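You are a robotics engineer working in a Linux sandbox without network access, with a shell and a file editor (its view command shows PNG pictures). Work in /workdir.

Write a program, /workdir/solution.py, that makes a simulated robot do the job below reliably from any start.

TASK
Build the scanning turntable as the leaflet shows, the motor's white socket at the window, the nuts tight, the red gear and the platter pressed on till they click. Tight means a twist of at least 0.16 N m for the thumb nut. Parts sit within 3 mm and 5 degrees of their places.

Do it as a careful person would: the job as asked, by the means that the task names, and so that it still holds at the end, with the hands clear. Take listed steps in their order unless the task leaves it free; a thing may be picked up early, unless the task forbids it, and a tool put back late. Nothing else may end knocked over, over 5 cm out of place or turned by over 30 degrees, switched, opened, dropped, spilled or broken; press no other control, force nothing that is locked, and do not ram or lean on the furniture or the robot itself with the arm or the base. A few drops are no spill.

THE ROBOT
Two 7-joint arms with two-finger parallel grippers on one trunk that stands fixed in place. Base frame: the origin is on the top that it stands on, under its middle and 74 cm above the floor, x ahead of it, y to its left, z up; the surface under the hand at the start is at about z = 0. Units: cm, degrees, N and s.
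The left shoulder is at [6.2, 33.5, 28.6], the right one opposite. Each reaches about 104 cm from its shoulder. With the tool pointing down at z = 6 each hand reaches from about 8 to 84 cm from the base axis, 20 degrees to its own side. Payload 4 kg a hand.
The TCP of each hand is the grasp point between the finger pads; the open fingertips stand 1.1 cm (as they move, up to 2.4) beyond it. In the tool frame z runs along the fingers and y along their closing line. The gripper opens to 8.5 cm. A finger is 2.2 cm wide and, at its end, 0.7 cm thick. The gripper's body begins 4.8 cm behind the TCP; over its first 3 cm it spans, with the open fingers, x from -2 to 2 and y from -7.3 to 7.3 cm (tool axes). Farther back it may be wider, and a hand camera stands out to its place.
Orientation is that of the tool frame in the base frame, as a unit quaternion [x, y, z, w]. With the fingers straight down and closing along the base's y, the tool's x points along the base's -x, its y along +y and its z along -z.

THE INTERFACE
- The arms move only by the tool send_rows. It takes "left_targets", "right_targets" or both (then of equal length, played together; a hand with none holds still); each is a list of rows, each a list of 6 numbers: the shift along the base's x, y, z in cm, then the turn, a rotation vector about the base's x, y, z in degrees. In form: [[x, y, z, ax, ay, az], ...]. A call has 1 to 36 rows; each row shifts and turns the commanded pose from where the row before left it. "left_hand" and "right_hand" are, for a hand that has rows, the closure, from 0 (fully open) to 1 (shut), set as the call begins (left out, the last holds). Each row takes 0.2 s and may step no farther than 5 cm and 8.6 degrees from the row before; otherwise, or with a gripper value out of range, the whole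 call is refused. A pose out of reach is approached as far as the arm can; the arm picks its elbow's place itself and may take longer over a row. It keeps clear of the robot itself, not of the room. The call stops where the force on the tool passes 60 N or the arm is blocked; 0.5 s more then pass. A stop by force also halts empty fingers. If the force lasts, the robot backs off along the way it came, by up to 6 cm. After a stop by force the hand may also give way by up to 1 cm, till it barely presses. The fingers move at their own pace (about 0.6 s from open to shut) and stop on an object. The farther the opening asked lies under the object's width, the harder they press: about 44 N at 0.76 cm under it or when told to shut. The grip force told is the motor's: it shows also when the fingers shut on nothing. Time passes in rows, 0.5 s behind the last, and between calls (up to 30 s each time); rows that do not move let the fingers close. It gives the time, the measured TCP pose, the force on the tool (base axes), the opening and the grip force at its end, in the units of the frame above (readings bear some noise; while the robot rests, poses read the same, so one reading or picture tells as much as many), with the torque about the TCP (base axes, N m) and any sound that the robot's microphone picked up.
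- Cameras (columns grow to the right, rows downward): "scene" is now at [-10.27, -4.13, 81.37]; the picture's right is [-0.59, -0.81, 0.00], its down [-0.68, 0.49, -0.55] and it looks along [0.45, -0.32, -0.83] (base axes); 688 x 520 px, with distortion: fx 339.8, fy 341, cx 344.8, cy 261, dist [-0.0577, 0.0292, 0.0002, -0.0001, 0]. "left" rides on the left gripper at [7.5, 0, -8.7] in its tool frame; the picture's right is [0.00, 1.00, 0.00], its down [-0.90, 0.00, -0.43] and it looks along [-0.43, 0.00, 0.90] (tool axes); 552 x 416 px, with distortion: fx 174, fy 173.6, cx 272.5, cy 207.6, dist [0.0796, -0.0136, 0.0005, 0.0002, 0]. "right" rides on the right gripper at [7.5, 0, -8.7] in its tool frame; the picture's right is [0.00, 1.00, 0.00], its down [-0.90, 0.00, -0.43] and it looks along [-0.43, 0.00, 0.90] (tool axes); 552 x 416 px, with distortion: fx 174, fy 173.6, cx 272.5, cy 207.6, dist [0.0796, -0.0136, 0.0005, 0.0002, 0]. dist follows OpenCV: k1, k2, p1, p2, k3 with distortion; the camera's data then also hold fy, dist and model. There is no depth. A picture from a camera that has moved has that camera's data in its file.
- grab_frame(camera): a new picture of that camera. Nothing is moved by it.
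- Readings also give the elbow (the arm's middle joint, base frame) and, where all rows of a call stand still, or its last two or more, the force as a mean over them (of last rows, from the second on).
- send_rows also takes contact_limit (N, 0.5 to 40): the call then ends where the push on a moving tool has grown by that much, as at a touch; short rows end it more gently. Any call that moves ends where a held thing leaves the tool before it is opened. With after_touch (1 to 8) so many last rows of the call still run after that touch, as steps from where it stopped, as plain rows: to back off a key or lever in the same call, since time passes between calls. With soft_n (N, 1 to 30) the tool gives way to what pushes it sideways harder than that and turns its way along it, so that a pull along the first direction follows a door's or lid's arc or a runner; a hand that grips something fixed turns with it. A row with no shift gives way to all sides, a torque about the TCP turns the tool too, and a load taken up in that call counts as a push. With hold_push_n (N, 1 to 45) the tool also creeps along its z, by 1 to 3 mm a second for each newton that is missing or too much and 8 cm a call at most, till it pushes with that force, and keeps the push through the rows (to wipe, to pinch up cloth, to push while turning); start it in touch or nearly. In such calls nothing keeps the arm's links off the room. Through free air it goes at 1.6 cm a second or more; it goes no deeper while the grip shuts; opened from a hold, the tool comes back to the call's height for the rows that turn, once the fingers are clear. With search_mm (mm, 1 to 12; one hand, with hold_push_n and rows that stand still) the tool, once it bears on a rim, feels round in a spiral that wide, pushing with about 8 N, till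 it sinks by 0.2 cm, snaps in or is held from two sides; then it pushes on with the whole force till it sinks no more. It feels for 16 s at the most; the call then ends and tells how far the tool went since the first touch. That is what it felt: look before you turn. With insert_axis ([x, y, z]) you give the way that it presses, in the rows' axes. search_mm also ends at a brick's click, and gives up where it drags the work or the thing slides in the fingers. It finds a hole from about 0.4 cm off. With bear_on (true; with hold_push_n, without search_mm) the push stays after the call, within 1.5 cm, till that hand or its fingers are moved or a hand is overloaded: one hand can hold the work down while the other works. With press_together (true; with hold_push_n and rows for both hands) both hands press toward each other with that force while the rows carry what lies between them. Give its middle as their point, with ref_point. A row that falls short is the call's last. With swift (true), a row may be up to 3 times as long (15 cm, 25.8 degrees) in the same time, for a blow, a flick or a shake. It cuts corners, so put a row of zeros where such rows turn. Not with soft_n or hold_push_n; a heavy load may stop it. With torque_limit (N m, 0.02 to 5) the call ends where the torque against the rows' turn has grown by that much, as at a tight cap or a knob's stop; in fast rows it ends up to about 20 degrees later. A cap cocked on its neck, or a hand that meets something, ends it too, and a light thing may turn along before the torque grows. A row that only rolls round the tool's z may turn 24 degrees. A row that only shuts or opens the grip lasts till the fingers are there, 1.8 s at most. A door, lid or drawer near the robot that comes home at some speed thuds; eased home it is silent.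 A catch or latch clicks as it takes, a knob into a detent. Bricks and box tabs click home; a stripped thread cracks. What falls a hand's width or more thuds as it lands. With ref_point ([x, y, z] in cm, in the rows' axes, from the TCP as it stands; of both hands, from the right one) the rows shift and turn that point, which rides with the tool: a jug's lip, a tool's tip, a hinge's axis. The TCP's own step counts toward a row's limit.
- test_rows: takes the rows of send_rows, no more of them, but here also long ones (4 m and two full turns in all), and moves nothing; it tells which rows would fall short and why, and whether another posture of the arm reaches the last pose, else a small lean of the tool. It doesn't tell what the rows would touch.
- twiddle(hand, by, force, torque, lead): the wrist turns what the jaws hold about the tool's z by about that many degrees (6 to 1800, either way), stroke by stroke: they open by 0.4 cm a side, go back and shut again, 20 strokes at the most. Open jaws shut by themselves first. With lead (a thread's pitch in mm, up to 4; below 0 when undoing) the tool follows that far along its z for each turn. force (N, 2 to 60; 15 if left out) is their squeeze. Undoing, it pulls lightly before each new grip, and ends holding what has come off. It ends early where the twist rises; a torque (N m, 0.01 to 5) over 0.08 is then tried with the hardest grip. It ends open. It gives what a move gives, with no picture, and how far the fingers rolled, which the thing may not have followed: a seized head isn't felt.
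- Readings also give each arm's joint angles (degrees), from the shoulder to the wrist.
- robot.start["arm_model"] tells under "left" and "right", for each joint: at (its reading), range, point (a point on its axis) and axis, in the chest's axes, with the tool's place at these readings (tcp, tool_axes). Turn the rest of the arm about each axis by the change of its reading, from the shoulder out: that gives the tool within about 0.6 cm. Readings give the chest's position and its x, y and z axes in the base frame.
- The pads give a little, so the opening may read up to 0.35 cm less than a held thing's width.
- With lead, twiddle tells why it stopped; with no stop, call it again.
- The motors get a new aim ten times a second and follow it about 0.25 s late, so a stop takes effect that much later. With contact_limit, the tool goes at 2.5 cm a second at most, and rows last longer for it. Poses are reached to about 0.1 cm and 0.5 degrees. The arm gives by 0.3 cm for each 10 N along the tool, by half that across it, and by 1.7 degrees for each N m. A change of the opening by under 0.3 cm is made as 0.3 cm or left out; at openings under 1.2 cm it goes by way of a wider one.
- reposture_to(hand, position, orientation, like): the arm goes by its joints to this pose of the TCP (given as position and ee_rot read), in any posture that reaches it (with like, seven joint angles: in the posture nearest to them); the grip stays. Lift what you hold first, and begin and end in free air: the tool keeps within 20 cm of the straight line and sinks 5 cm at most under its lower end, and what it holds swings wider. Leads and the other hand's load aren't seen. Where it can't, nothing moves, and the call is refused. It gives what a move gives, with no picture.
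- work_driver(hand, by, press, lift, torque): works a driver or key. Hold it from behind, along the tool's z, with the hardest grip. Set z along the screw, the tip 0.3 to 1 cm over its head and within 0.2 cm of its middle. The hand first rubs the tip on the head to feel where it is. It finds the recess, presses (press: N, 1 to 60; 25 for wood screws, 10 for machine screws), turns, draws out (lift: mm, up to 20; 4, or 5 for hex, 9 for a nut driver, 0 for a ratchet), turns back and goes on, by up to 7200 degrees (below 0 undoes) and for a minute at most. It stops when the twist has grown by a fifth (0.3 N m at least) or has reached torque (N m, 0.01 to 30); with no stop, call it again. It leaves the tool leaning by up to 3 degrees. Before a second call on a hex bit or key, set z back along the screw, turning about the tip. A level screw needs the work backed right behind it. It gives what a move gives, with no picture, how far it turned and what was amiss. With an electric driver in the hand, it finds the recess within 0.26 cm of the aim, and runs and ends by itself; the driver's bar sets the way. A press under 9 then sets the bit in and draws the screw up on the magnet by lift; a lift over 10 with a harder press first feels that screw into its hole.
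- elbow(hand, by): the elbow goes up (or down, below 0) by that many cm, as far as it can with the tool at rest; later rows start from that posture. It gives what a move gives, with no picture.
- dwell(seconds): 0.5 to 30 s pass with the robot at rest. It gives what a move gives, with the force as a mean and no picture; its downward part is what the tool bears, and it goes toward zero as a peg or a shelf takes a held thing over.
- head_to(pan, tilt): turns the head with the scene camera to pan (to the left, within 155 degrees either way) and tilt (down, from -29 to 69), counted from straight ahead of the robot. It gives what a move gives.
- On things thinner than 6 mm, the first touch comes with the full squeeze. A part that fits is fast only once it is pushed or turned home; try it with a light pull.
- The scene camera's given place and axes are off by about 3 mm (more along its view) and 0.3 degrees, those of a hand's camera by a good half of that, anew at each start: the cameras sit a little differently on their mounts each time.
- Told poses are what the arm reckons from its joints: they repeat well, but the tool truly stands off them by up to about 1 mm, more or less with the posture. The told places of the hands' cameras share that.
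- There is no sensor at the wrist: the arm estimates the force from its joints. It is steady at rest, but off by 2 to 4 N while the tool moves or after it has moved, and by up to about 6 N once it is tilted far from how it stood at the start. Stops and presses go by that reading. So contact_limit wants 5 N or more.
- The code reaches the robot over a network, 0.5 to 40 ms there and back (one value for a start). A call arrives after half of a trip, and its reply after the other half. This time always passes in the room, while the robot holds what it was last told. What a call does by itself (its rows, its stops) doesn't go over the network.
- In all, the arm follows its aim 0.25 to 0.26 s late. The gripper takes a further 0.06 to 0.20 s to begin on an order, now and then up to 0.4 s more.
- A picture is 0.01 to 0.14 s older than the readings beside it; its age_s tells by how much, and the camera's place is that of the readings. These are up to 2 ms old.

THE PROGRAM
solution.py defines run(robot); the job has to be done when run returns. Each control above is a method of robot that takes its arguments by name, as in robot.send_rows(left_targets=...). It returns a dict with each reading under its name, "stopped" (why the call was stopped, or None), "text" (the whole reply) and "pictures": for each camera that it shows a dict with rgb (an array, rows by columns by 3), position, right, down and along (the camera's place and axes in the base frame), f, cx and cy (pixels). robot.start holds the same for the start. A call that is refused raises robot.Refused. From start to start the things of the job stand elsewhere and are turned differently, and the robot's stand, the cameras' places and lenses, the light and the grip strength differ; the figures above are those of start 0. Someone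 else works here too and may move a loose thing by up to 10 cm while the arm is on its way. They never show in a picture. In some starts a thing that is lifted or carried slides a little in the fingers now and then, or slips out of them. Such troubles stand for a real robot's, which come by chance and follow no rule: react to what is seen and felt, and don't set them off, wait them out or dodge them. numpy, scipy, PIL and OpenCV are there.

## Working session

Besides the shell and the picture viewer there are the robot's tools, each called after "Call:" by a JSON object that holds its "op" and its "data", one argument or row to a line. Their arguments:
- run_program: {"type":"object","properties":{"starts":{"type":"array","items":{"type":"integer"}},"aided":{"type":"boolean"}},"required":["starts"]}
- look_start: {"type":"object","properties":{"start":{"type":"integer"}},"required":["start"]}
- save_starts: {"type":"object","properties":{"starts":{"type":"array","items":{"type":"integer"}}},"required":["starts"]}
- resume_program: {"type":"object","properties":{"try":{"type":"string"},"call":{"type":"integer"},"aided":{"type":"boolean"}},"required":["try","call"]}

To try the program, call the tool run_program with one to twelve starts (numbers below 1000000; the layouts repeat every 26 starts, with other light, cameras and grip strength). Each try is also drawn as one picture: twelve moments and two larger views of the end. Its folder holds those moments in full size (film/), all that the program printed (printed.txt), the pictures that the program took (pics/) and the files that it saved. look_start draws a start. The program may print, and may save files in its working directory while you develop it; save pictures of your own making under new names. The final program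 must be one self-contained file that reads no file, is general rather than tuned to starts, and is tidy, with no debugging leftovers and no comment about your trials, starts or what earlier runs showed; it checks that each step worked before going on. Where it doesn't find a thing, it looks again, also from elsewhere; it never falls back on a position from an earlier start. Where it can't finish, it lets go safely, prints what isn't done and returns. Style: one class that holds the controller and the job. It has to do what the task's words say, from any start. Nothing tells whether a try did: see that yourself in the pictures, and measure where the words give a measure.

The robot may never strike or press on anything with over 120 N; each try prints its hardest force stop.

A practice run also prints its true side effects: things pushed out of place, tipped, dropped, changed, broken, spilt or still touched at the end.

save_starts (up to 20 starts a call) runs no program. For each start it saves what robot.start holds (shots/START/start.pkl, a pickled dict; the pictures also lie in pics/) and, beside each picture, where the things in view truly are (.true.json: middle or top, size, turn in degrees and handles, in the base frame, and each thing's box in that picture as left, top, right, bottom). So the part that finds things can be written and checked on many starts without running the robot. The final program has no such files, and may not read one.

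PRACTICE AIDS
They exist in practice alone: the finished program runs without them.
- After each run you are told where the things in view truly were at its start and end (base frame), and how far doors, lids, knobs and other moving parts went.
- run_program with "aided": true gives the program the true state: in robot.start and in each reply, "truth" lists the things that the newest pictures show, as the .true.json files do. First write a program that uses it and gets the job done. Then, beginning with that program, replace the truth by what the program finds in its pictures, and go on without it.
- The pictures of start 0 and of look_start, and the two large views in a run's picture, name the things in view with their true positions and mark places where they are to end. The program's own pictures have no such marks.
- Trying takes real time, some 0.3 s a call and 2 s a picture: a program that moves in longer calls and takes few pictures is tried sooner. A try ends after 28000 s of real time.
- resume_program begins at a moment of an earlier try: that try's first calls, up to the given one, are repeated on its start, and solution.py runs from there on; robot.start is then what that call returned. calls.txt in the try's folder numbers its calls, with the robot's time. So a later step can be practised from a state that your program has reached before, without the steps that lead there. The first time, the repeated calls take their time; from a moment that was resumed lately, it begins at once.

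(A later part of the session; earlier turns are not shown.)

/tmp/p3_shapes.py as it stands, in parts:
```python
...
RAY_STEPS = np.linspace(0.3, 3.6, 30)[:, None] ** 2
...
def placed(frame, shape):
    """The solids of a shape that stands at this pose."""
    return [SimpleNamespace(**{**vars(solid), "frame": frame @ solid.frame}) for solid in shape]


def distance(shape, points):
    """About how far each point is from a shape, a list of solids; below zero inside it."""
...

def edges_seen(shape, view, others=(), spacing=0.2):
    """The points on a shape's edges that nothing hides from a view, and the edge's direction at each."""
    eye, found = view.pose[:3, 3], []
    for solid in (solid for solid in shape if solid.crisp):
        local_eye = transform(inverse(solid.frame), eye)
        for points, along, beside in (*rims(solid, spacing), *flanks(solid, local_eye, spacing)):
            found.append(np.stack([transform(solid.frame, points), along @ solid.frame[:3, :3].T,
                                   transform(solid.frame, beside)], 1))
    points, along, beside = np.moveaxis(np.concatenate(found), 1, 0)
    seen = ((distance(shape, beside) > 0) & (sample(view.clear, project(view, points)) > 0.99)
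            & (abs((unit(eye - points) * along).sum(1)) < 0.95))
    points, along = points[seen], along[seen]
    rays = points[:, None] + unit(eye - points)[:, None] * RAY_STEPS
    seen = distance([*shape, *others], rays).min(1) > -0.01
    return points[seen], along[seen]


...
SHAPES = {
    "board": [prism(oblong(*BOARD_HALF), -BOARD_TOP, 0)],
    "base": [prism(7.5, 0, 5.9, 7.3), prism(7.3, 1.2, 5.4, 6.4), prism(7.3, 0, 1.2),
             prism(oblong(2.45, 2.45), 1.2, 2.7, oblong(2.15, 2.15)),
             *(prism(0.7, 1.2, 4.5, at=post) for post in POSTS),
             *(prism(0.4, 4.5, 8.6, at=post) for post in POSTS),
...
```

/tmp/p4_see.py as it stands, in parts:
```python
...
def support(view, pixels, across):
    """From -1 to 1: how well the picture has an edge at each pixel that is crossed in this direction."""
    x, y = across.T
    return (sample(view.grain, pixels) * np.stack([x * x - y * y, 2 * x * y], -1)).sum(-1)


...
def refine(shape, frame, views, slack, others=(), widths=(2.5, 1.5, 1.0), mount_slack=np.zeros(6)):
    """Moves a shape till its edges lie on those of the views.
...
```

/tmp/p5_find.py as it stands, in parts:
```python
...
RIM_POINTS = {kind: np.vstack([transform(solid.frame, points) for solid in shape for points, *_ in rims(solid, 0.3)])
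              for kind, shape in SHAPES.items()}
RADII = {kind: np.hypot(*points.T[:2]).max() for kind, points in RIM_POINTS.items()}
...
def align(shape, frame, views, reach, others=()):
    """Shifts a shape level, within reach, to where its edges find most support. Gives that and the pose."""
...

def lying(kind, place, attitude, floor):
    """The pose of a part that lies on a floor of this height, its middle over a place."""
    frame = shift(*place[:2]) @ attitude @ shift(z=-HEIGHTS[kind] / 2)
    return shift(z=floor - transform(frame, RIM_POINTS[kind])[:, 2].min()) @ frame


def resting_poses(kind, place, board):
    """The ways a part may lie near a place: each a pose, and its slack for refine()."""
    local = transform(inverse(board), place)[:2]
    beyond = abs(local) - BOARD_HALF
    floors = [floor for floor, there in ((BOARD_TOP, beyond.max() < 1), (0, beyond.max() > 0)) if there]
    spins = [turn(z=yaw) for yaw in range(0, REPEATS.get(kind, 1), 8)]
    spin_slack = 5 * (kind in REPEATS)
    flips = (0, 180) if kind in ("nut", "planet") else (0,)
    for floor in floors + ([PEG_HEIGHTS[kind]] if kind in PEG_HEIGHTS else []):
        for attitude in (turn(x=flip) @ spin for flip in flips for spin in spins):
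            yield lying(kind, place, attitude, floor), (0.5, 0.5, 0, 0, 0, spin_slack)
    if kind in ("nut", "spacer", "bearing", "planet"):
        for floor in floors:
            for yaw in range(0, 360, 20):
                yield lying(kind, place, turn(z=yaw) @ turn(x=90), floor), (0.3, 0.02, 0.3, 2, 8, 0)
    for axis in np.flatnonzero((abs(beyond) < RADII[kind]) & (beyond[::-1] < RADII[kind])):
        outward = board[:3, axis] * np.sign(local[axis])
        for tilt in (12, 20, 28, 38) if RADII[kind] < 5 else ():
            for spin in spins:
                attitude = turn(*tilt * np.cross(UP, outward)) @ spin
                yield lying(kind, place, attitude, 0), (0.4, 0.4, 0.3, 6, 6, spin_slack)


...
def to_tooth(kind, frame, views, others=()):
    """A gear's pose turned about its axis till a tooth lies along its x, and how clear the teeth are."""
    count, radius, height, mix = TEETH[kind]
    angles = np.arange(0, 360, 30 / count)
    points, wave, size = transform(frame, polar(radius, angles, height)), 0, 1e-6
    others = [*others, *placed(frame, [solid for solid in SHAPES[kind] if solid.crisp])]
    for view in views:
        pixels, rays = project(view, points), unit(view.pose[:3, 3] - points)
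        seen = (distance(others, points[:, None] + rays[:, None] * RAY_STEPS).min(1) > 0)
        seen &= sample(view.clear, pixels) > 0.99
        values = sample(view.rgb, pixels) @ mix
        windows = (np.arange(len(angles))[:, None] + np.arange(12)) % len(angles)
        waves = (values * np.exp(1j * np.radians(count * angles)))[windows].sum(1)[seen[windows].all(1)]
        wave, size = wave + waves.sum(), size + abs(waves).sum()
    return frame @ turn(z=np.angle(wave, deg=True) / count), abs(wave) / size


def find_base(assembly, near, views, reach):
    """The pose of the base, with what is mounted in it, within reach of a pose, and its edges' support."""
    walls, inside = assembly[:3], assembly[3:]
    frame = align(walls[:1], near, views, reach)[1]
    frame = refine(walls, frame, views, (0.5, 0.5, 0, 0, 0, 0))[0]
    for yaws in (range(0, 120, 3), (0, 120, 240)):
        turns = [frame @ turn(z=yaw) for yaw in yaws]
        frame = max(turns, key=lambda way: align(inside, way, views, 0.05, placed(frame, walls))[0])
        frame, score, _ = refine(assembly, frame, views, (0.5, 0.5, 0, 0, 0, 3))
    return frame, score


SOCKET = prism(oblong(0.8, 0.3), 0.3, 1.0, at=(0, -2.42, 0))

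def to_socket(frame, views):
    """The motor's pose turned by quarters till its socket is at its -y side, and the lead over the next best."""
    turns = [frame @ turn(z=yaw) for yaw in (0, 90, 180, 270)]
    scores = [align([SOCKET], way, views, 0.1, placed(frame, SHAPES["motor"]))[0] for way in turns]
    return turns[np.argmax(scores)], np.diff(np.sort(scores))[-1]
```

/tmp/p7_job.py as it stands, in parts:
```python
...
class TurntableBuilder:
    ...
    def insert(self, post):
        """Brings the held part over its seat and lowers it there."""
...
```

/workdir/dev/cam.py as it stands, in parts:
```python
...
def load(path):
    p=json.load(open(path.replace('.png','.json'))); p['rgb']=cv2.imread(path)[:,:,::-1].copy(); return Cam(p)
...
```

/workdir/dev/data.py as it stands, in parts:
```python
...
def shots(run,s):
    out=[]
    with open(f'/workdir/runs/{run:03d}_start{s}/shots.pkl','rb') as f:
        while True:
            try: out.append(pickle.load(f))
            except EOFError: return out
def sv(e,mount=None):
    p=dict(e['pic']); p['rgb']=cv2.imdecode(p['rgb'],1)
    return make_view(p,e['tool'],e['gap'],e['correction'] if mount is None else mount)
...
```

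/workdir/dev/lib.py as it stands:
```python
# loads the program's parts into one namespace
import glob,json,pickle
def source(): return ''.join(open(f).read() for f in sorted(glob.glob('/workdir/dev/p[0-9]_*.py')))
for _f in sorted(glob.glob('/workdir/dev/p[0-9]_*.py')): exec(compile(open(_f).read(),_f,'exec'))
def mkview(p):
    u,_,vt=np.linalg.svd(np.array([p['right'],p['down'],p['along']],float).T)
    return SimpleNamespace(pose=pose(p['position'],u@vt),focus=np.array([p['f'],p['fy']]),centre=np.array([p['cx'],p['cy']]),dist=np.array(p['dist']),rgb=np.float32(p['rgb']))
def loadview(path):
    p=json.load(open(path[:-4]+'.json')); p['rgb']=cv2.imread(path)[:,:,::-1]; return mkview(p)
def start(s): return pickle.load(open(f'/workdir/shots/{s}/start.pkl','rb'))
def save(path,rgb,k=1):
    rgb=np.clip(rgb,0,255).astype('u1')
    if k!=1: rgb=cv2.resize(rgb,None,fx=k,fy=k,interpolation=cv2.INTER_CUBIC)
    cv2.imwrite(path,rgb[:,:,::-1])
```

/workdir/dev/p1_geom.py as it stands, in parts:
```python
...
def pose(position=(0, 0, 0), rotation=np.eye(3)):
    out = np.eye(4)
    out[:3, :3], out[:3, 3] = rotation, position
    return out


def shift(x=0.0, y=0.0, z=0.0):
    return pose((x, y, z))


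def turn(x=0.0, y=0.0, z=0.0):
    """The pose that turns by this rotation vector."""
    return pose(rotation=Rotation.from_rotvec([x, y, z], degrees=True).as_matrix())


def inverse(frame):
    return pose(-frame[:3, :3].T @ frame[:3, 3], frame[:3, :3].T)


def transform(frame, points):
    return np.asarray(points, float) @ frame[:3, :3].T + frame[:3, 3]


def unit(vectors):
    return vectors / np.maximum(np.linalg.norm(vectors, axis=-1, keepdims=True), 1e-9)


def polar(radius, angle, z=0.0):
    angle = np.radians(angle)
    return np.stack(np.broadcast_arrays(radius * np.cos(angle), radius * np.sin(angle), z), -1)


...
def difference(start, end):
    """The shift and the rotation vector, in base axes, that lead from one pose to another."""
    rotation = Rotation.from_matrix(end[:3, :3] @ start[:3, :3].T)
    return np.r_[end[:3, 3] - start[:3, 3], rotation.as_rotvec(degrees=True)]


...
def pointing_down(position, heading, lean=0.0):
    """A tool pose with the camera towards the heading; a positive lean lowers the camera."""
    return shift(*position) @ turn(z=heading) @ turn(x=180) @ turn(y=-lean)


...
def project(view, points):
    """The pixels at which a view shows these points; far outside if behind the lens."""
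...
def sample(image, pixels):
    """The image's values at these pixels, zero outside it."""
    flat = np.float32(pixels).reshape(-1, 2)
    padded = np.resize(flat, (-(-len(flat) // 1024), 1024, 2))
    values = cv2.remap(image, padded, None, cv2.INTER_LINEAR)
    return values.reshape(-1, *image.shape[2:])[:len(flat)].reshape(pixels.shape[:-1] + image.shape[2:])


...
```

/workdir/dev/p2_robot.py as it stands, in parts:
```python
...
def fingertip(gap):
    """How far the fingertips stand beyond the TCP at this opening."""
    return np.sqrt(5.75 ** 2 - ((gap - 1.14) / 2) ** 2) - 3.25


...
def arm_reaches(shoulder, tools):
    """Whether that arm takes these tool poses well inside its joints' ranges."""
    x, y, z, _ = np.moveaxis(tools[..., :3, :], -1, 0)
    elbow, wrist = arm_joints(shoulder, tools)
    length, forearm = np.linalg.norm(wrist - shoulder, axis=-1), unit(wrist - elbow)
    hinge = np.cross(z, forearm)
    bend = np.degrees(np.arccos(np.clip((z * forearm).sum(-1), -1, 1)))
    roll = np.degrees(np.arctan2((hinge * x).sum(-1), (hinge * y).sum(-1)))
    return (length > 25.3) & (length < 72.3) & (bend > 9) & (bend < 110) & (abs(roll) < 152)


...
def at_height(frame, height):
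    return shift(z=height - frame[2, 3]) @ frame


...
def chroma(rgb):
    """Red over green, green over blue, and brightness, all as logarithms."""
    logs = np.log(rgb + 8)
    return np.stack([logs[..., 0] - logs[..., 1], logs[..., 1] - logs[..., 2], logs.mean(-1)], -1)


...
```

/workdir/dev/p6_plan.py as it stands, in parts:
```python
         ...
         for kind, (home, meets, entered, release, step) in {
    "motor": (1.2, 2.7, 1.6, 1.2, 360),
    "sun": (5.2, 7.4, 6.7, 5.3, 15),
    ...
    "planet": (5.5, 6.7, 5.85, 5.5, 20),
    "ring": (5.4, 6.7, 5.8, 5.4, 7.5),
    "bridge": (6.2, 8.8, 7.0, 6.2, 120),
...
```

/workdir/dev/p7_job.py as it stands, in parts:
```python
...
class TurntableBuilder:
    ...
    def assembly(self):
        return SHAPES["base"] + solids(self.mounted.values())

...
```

View /workdir/v/a.png

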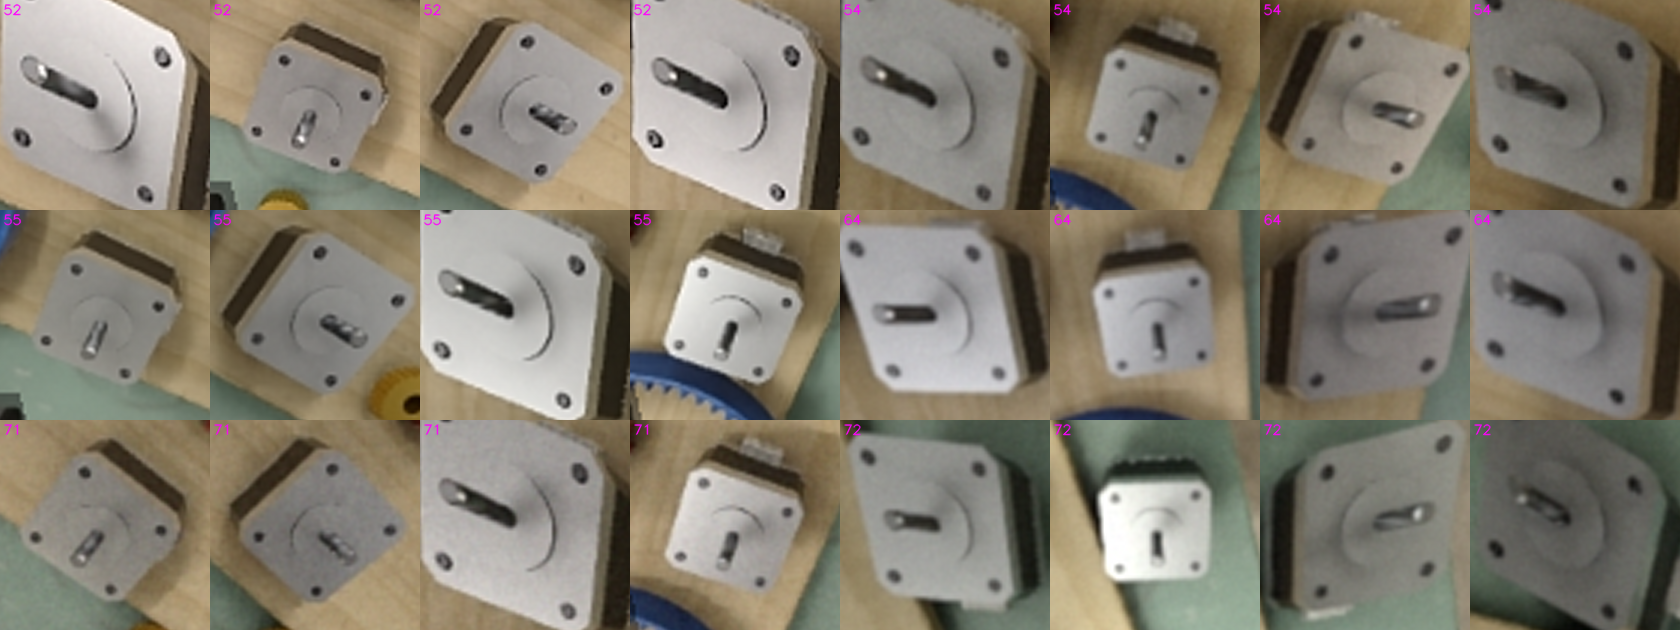

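```bash
cd /workdir/dev; cat > t16.py <<'E'
from data import *
def pale(frame,views,wood):
    tot=0;W=1e-6
    for v in views:
        P=transform(frame,[[(x,y,0.9) for x in xs for y in (-2.45,-2.6)] for xs in ((-.5,-.2,.2,.5),(-1.7,-1.4,1.4,1.7))])
        rays=unit(v.pose[:3,3]-P)
        ok=(distance(placed(frame,SHAPES['motor']),P[...,None,:]+rays[...,None,:]*RAY_STEPS)>0).all() and (sample(v.clear,project(v,P))>.99).all()
        if ok:
            c=chroma(sample(v.rgb,project(v,P))).mean(1); top=chroma(sample(v.rgb,project(v,transform(frame,polar(1.6,np.arange(0,360,90),3.8))))).mean(0)
            tot+=np.linalg.norm((c[1]-top)[:2])-np.linalg.norm((c[0]-top)[:2]); W+=1
    return tot/W
for run,s in ((16,55),(16,64),(17,52),(17,54),(17,55),(17,64),(17,71),(17,72)):
    A=shots(run,s)[:40]; idx=[i for i,e in enumerate(A) if 'inspect' in e['who']][:4]
    vs=[sv(A[i]) for i in idx]; m=[p for p in A[idx[-1]+1]['loose'] if p.kind=='motor'][0]
    T=[m.frame@turn(z=a) for a in (0,90,180,270)]
    print(s,np.round([align([SOCKET],w,vs,0.1,placed(m.frame,SHAPES['motor']))[0] for w in T],2),np.round([pale(w,vs,None) for w in T],3))
E
python3 t16.py
cat > t17.py <<'E'
from data import *
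import collections
R=collections.defaultdict(list)
for run,s in ((17,52),(17,54),(17,55),(17,71),(17,72)):
    A=shots(run,s); prev=None
    for i,e in enumerate(A):
        if 'aim' in e['who'] and 'take' in A[i-1]['who']:
            v=sv(e); h=e['held']; kind=h.kind
            pinch=shift(z=fingertip(GRIPS[kind][0])-.5); shape=placed(inverse(pinch)@h.frame,SHAPES[kind])
            st=align(shape,e['tool']@pinch,[v],.6)[1]
            f,sc,_=refine(shape,st,[v],(.4,.1,.4,kind=='ring',3,kind in('ring','bridge')))
            f,sc,_=refine(shape,f,[v],(.4,.1,.4,kind=='ring',3,kind in('ring','bridge')))
            s0=refine(shape,e['tool']@pinch,[v],(.05,.05,0,0,0,0))[1]
            R[kind].append((s,sc/LOOKS[kind][2],s0/LOOKS[kind][2],*difference(np.eye(4),inverse(e['tool']@pinch)@f)))
for k,r in R.items():
    r=np.array(r); print(k,len(r),'score',r[:,1].min().round(2),'nominal',r[:,2].min().round(2),'mean',r[:,3:].mean(0).round(2),'sd',r[:,3:].std(0).round(2),'max',abs(r[:,3:]).max(0).round(2))
    for q in r:
        if np.linalg.norm(q[3:6])>.3 or abs(q[6:]).max()>2: print('    ',q.round(2))
E
python3 t17.py
```

```text
55 [0.45 0.18 0.18 0.27] [ 0.217 -0.002 -0.023 -0.118]
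64 [0.43 0.19 0.27 0.26] [ 0.193  0.007 -0.006  0.022]
52 [0.48 0.18 0.2  0.33] [ 0.237 -0.004 -0.004 -0.012]
54 [0.43 0.22 0.2  0.27] [ 0.237 -0.001 -0.036  0.001]
55 [0.44 0.19 0.19 0.23] [ 0.221 -0.006 -0.03  -0.12 ]
64 [0.36 0.25 0.21 0.29] [ 0.192  0.007 -0.001  0.007]
71 [0.4  0.17 0.14 0.21] [ 0.21   0.027  0.017 -0.101]
72 [0.56 0.24 0.17 0.24] [ 0.132 -0.077  0.021  0.056]
motor 5 score 1.14 nominal 1.1 mean [ 0.02 -0.02 -0.03 -0.   -0.59 -0.  ] sd [0.07 0.02 0.07 0.   0.5  0.  ] max [0.12 0.04 0.12 0.   1.35 0.  ]
sun 5 score 1.3 nominal 0.89 mean [-0.06 -0.05  0.08 -0.    0.42 -0.  ] sd [0.07 0.04 0.06 0.   0.6  0.  ] max [0.12 0.1  0.15 0.   1.23 0.  ]
spacer 15 score 0.55 nominal 0.14 mean [ 0.01  0.    0.04  0.   -0.35 -0.  ] sd [0.08 0.05 0.05 0.   0.42 0.  ] max [0.19 0.1  0.16 0.   1.16 0.  ]
bearing 15 score 0.88 nominal 0.63 mean [-0.06  0.    0.1   0.   -0.32 -0.  ] sd [0.1  0.05 0.07 0.   0.95 0.  ] max [0.21 0.1  0.28 0.   2.71 0.  ]
     [54.    1.23  1.2   0.05  0.07  0.02  0.   -2.71 -0.  ]
     [71.    1.2   1.21 -0.18  0.    0.28 -0.    0.61  0.  ]
planet 16 score 0.62 nominal -0.07 mean [ 0.05  0.   -0.12 -0.   -0.63 -0.  ] sd [0.09 0.05 0.17 0.   2.   0.  ] max [0.21 0.12 0.67 0.   4.76 0.  ]
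     [52.    0.65  0.72  0.1   0.06 -0.15 -0.   -3.34  0.  ]
     [52.    0.94  0.81  0.21  0.01 -0.16  0.   -2.39 -0.  ]
     [54.    1.02  1.02  0.07 -0.   -0.07  0.   -3.01  0.  ]
     [54.    0.72  0.67 -0.14  0.03  0.07 -0.   -2.12  0.  ]
     [72.    0.97 -0.07 -0.05 -0.04 -0.67  0.   -0.74  0.  ]
     [72.    0.91  0.59  0.05 -0.07  0.08  0.    4.76 -0.  ]
     [72.    0.62  0.66  0.15 -0.04 -0.2  -0.   -3.77 -0.  ]
ring 6 score 0.52 nominal 0.27 mean [ 0.08  0.11 -0.06 -0.39 -0.48  0.14] sd [0.2  0.14 0.27 0.72 0.99 0.19] max [0.51 0.31 0.62 1.68 2.6  0.5 ]
     [52.    0.61  0.81  0.12  0.31 -0.15  0.55  0.06  0.12]
     [55.    0.66  0.48 -0.1   0.3   0.14  0.01 -2.6   0.23]
     [71.    0.52  0.27  0.51  0.01 -0.62 -1.68  0.25  0.5 ]
bridge 2 score 0.88 nominal 0.88 mean [-0.03  0.01  0.06  0.   -0.92 -0.17] sd [0.02 0.03 0.01 0.   0.37 0.2 ] max [0.05 0.04 0.07 0.   1.29 0.36]
nut 6 score 0.86 nominal 0.85 mean [-0.01  0.01  0.03 -0.   -2.15  0.  ] sd [0.13 0.03 0.13 0.   1.18 0.  ] max [0.19 0.04 0.21 0.   3.33 0.  ]
     [54.    1.24  1.2   0.05  0.03 -0.09 -0.   -3.08  0.  ]
     [54.    1.24  1.19 -0.02  0.03  0.11 -0.   -2.42  0.  ]
     [54.    1.2   1.13  0.04  0.02 -0.08  0.   -2.99  0.  ]
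     [72.    1.19  0.91  0.19 -0.03 -0.12 -0.   -3.33 -0.  ]
platter 2 score 1.16 nominal 1.02 mean [ 0.09  0.05 -0.13 -0.   -1.14 -0.  ] sd [0.01 0.05 0.02 0.   0.03 0.  ] max [0.1  0.1  0.15 0.   1.17 0.  ]
```

```bash
cd /workdir/dev; cp -r /workdir/dev /workdir/v/dev_017 2>/dev/null; python3 - <<'E'
import re
def sub(f,a,b,n=1):
    s=open(f).read(); assert s.count(a)>=1,(f,a); assert n!=1 or s.count(a)==1,(f,a,s.count(a)); open(f,'w').write(s.replace(a,b))
# reach model
sub('p2_robot.py','''    return (length > 25.3) & (length < 72.3) & (bend > 9) & (bend < 110) & (abs(roll) < 152)''',
'''    bent_back = (hinge * np.cross(forearm, elbow - shoulder)).sum(-1) < 0
    return (length > 25.3) & (length < 72.3) & (bend < 110) & ((abs(roll) < 152) | bent_back & (abs(roll) > 28))''')
# socket
sub('p5_find.py','''def to_socket(frame, views):
    """The motor's pose turned by quarters till its socket is at its -y side, and the lead over the next best."""
    turns = [frame @ turn(z=yaw) for yaw in (0, 90, 180, 270)]
    scores = [align([SOCKET], way, views, 0.1, placed(frame, SHAPES["motor"]))[0] for way in turns]
''','''def socket_score(frame, views):
    """How well the views show a socket at the motor's -y side: its edges, and a patch as grey as the lid."""
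    motor, greyer = placed(frame, SHAPES["motor"]), []
    points = transform(frame, [[(x, y, 0.9) for x in xs for y in (-2.45, -2.6)]
                               for xs in ((-0.5, -0.2, 0.2, 0.5), (-1.7, -1.4, 1.4, 1.7))])
    lid = transform(frame, polar(1.6, np.arange(0, 360, 45), 3.8))
    for view in views:
        if in_sight(view, points, motor).all():
            on, beside, grey = (chroma(sample(view.rgb, project(view, patch))).mean(0)[:2] for patch in (*points, lid))
            greyer.append(np.linalg.norm(beside - grey) - np.linalg.norm(on - grey))
    return align([SOCKET], frame, views, 0.1, motor)[0] + 2 * np.mean(greyer or 0)


def to_socket(frame, views):
    """The motor's pose turned by quarters till its socket is at its -y side, and the lead over the next best."""
    turns = [frame @ turn(z=yaw) for yaw in (0, 90, 180, 270)]
    scores = [socket_score(way, views) for way in turns]
''')
sub('p3_shapes.py','''def edges_seen(shape''','''def in_sight(view, points, shape):
    """Whether a view shows each point, with neither the fingers nor a shape before it."""
    rays = points[..., None, :] + unit(view.pose[:3, 3] - points)[..., None, :] * RAY_STEPS
    return (distance(shape, rays).min(-1) > -0.01) & (sample(view.clear, project(view, points)) > 0.99)


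def edges_seen(shape''')
sub('p3_shapes.py','''    seen = ((distance(shape, beside) > 0) & (sample(view.clear, project(view, points)) > 0.99)
            & (abs((unit(eye - points) * along).sum(1)) < 0.95))
    points, along = points[seen], along[seen]
    rays = points[:, None] + unit(eye - points)[:, None] * RAY_STEPS
    seen = distance([*shape, *others], rays).min(1) > -0.01
''','''    seen = (distance(shape, beside) > 0) & (abs((unit(eye - points) * along).sum(1)) < 0.95)
    seen[seen] = in_sight(view, points[seen], [*shape, *others])
''')
sub('p5_find.py','''        pixels, rays = project(view, points), unit(view.pose[:3, 3] - points)
        seen = (distance(others, points[:, None] + rays[:, None] * RAY_STEPS).min(1) > 0)
        seen &= sample(view.clear, pixels) > 0.99
        values = sample(view.rgb, pixels) @ mix
''','''        seen, values = in_sight(view, points, others), sample(view.rgb, project(view, points)) @ mix
''')
sub('p5_find.py','''    if kind in ("nut", "spacer", "bearing", "planet"):
        for floor in floors:''','''    if RADII[kind] < 3:
        for floor in floors:''')
sub('p5_find.py','''def find_base(assembly, near, views, reach):
    """The pose of the base, with what is mounted in it, within reach of a pose, and its edges' support."""
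    walls, inside = assembly[:3], assembly[3:]
    frame = align(walls[:1], near, views, reach)[1]
    frame = refine(walls, frame, views, (0.5, 0.5, 0, 0, 0, 0))[0]
    for yaws in (range(0, 120, 3), (0, 120, 240)):
        turns = [frame @ turn(z=yaw) for yaw in yaws]
        frame = max(turns, key=lambda way: align(inside, way, views, 0.05, placed(frame, walls))[0])
        frame, score, _ = refine(assembly, frame, views, (0.5, 0.5, 0, 0, 0, 3))
    return frame, score
''','''def find_base(assembly, near, views, reach):
    """The pose of the base, with what is mounted in it, within reach of a pose, and its edges' support."""
    walls, inside = assembly[:3], assembly[3:]
    frame = align(walls[:1], near, views, reach)[1]
    frame = refine(walls, frame, views, (0.5, 0.5, 0, 0, 0, 0))[0]
    for yaws in (range(0, 120, 3), (0, 120, 240)):
        turns = [frame @ turn(z=yaw) for yaw in yaws]
        frame = max(turns, key=lambda way: align(inside, way, views, 0.05, placed(frame, walls))[0])
        frame, score, _ = refine(assembly, frame, views, (0.5, 0.5, 0, 0, 0, 3))
    return frame, score
''')
sub('p5_find.py','''def lying(kind''','''def span(part):
    """The heights of a part's lowest and highest points."""
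    heights = transform(part.frame, RIM_POINTS[part.kind])[:, 2]
    return heights.min(), heights.max()


def lying(kind''')
sub('p6_plan.py','"motor": (1.2, 2.7, 1.6, 1.2, 360)','"motor": (1.2, 2.7, 2.15, 1.2, 360)')
sub('p6_plan.py','"ring": (5.4, 6.7, 5.8, 5.4, 7.5)','"ring": (5.4, 6.7, 5.65, 5.4, 7.5)')
E
python3 - <<'E'
import sys; sys.path.insert(0,'/workdir/dev')
from data import *
import re
d=pickle.load(open('/workdir/runs/017_start53/reach.pkl','rb')); sh=np.array([6.,-33,28.6])
for lean in (-54,-42,-30,42,54):
  for r in (35,45,55,65):
    s=''
    for roll in range(-150,181,30):
        x,a,b,n=d[r,roll,lean]; t=x['text']; m=re.search(r'joint ([\d, ]+) at',t)
        T=at_height(pointing_down(sh+polar(r,10),10+roll,lean),4); a=arm_reaches(sh,T) and arm_reaches(sh,at_height(T,14.5))
        s+=f"{('Y' if 'every' in t else m.group(1).replace(', ','') if m else 'n')+'/'+('y' if a else '-'):>6}"
    print(f'{lean:4d} {r}',s)
E
```

```text
 -54 35    Y/-   Y/-   Y/-   Y/-   4/-   4/-   4/-   Y/-   Y/-   Y/-   Y/-   Y/-
 -54 45    Y/-   Y/-   Y/-   Y/-   Y/y   4/-   Y/y   Y/-   Y/-   Y/-   Y/-   6/-
 -54 55    6/-   Y/-   Y/y   Y/-   Y/y   Y/y   Y/y   Y/-   Y/y   Y/-   6/-   6/-
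 -54 65    6/-   n/-   Y/y   Y/y   Y/y   Y/y   Y/y   Y/y   Y/y  46/-   6/-   6/-
 -42 35    Y/-   Y/-   Y/-   Y/-   4/-   4/-   4/-   Y/-   Y/-   Y/-   Y/-   Y/-
 -42 45    Y/-   Y/y   Y/y   Y/-   Y/y   Y/-   Y/y   Y/-   Y/y   Y/y   Y/-   Y/-
 -42 55    6/-   Y/y   Y/y   Y/y   Y/y   Y/y   Y/y   Y/y   Y/y   Y/y   6/-   6/-
 -42 65    6/-  46/-   Y/y   Y/y   Y/y   Y/y   Y/y   Y/y   Y/y  46/-   6/-   6/-
 -30 35    Y/-   Y/-   Y/-   Y/-   Y/-   4/-   4/-   Y/-   Y/-   Y/-   Y/-   Y/-
 -30 45    Y/-   Y/y   Y/y   Y/y   Y/y   Y/y   Y/y   Y/y   Y/y   Y/y   Y/-   Y/-
 -30 55    Y/-   Y/y   Y/y   Y/y   Y/y   Y/y   Y/y   Y/y   Y/y   Y/y   Y/-   Y/-
 -30 65    6/-  46/-   Y/y   Y/y   Y/y   Y/y   Y/y   Y/y   Y/y   4/-  46/-   6/-
  42 35    4/-   Y/y   Y/y   Y/y   Y/y   Y/y   Y/y   Y/y   Y/y   Y/y   4/-   4/-
  42 45    Y/y   Y/y   Y/y   Y/y   Y/y   Y/y   Y/y   Y/y   Y/y   Y/y   Y/y   Y/-
  42 55    Y/y   Y/y   Y/y   Y/y   6/-   6/-   6/-   Y/y   Y/y   Y/y   Y/y   Y/y
  42 65    Y/y   Y/y   Y/y   6/-   6/-   6/-   6/-   6/-   Y/y   Y/y   Y/y   Y/y
  54 35    4/-   Y/y   Y/y   Y/y   Y/y   Y/y   Y/y   Y/y   Y/y   Y/y   4/-   4/-
  54 45    Y/y   Y/y   Y/y   Y/y   Y/-   6/-   Y/-   Y/y   Y/y   Y/y   Y/y   4/-
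  54 55    Y/y   Y/y   Y/y   Y/-   6/-   6/-   6/-   Y/-   Y/y   Y/y   Y/y   Y/y
  54 65    Y/y   Y/y   Y/y   6/-   6/-   6/-   6/-   6/-   Y/y   Y/y   Y/y   Y/y
```

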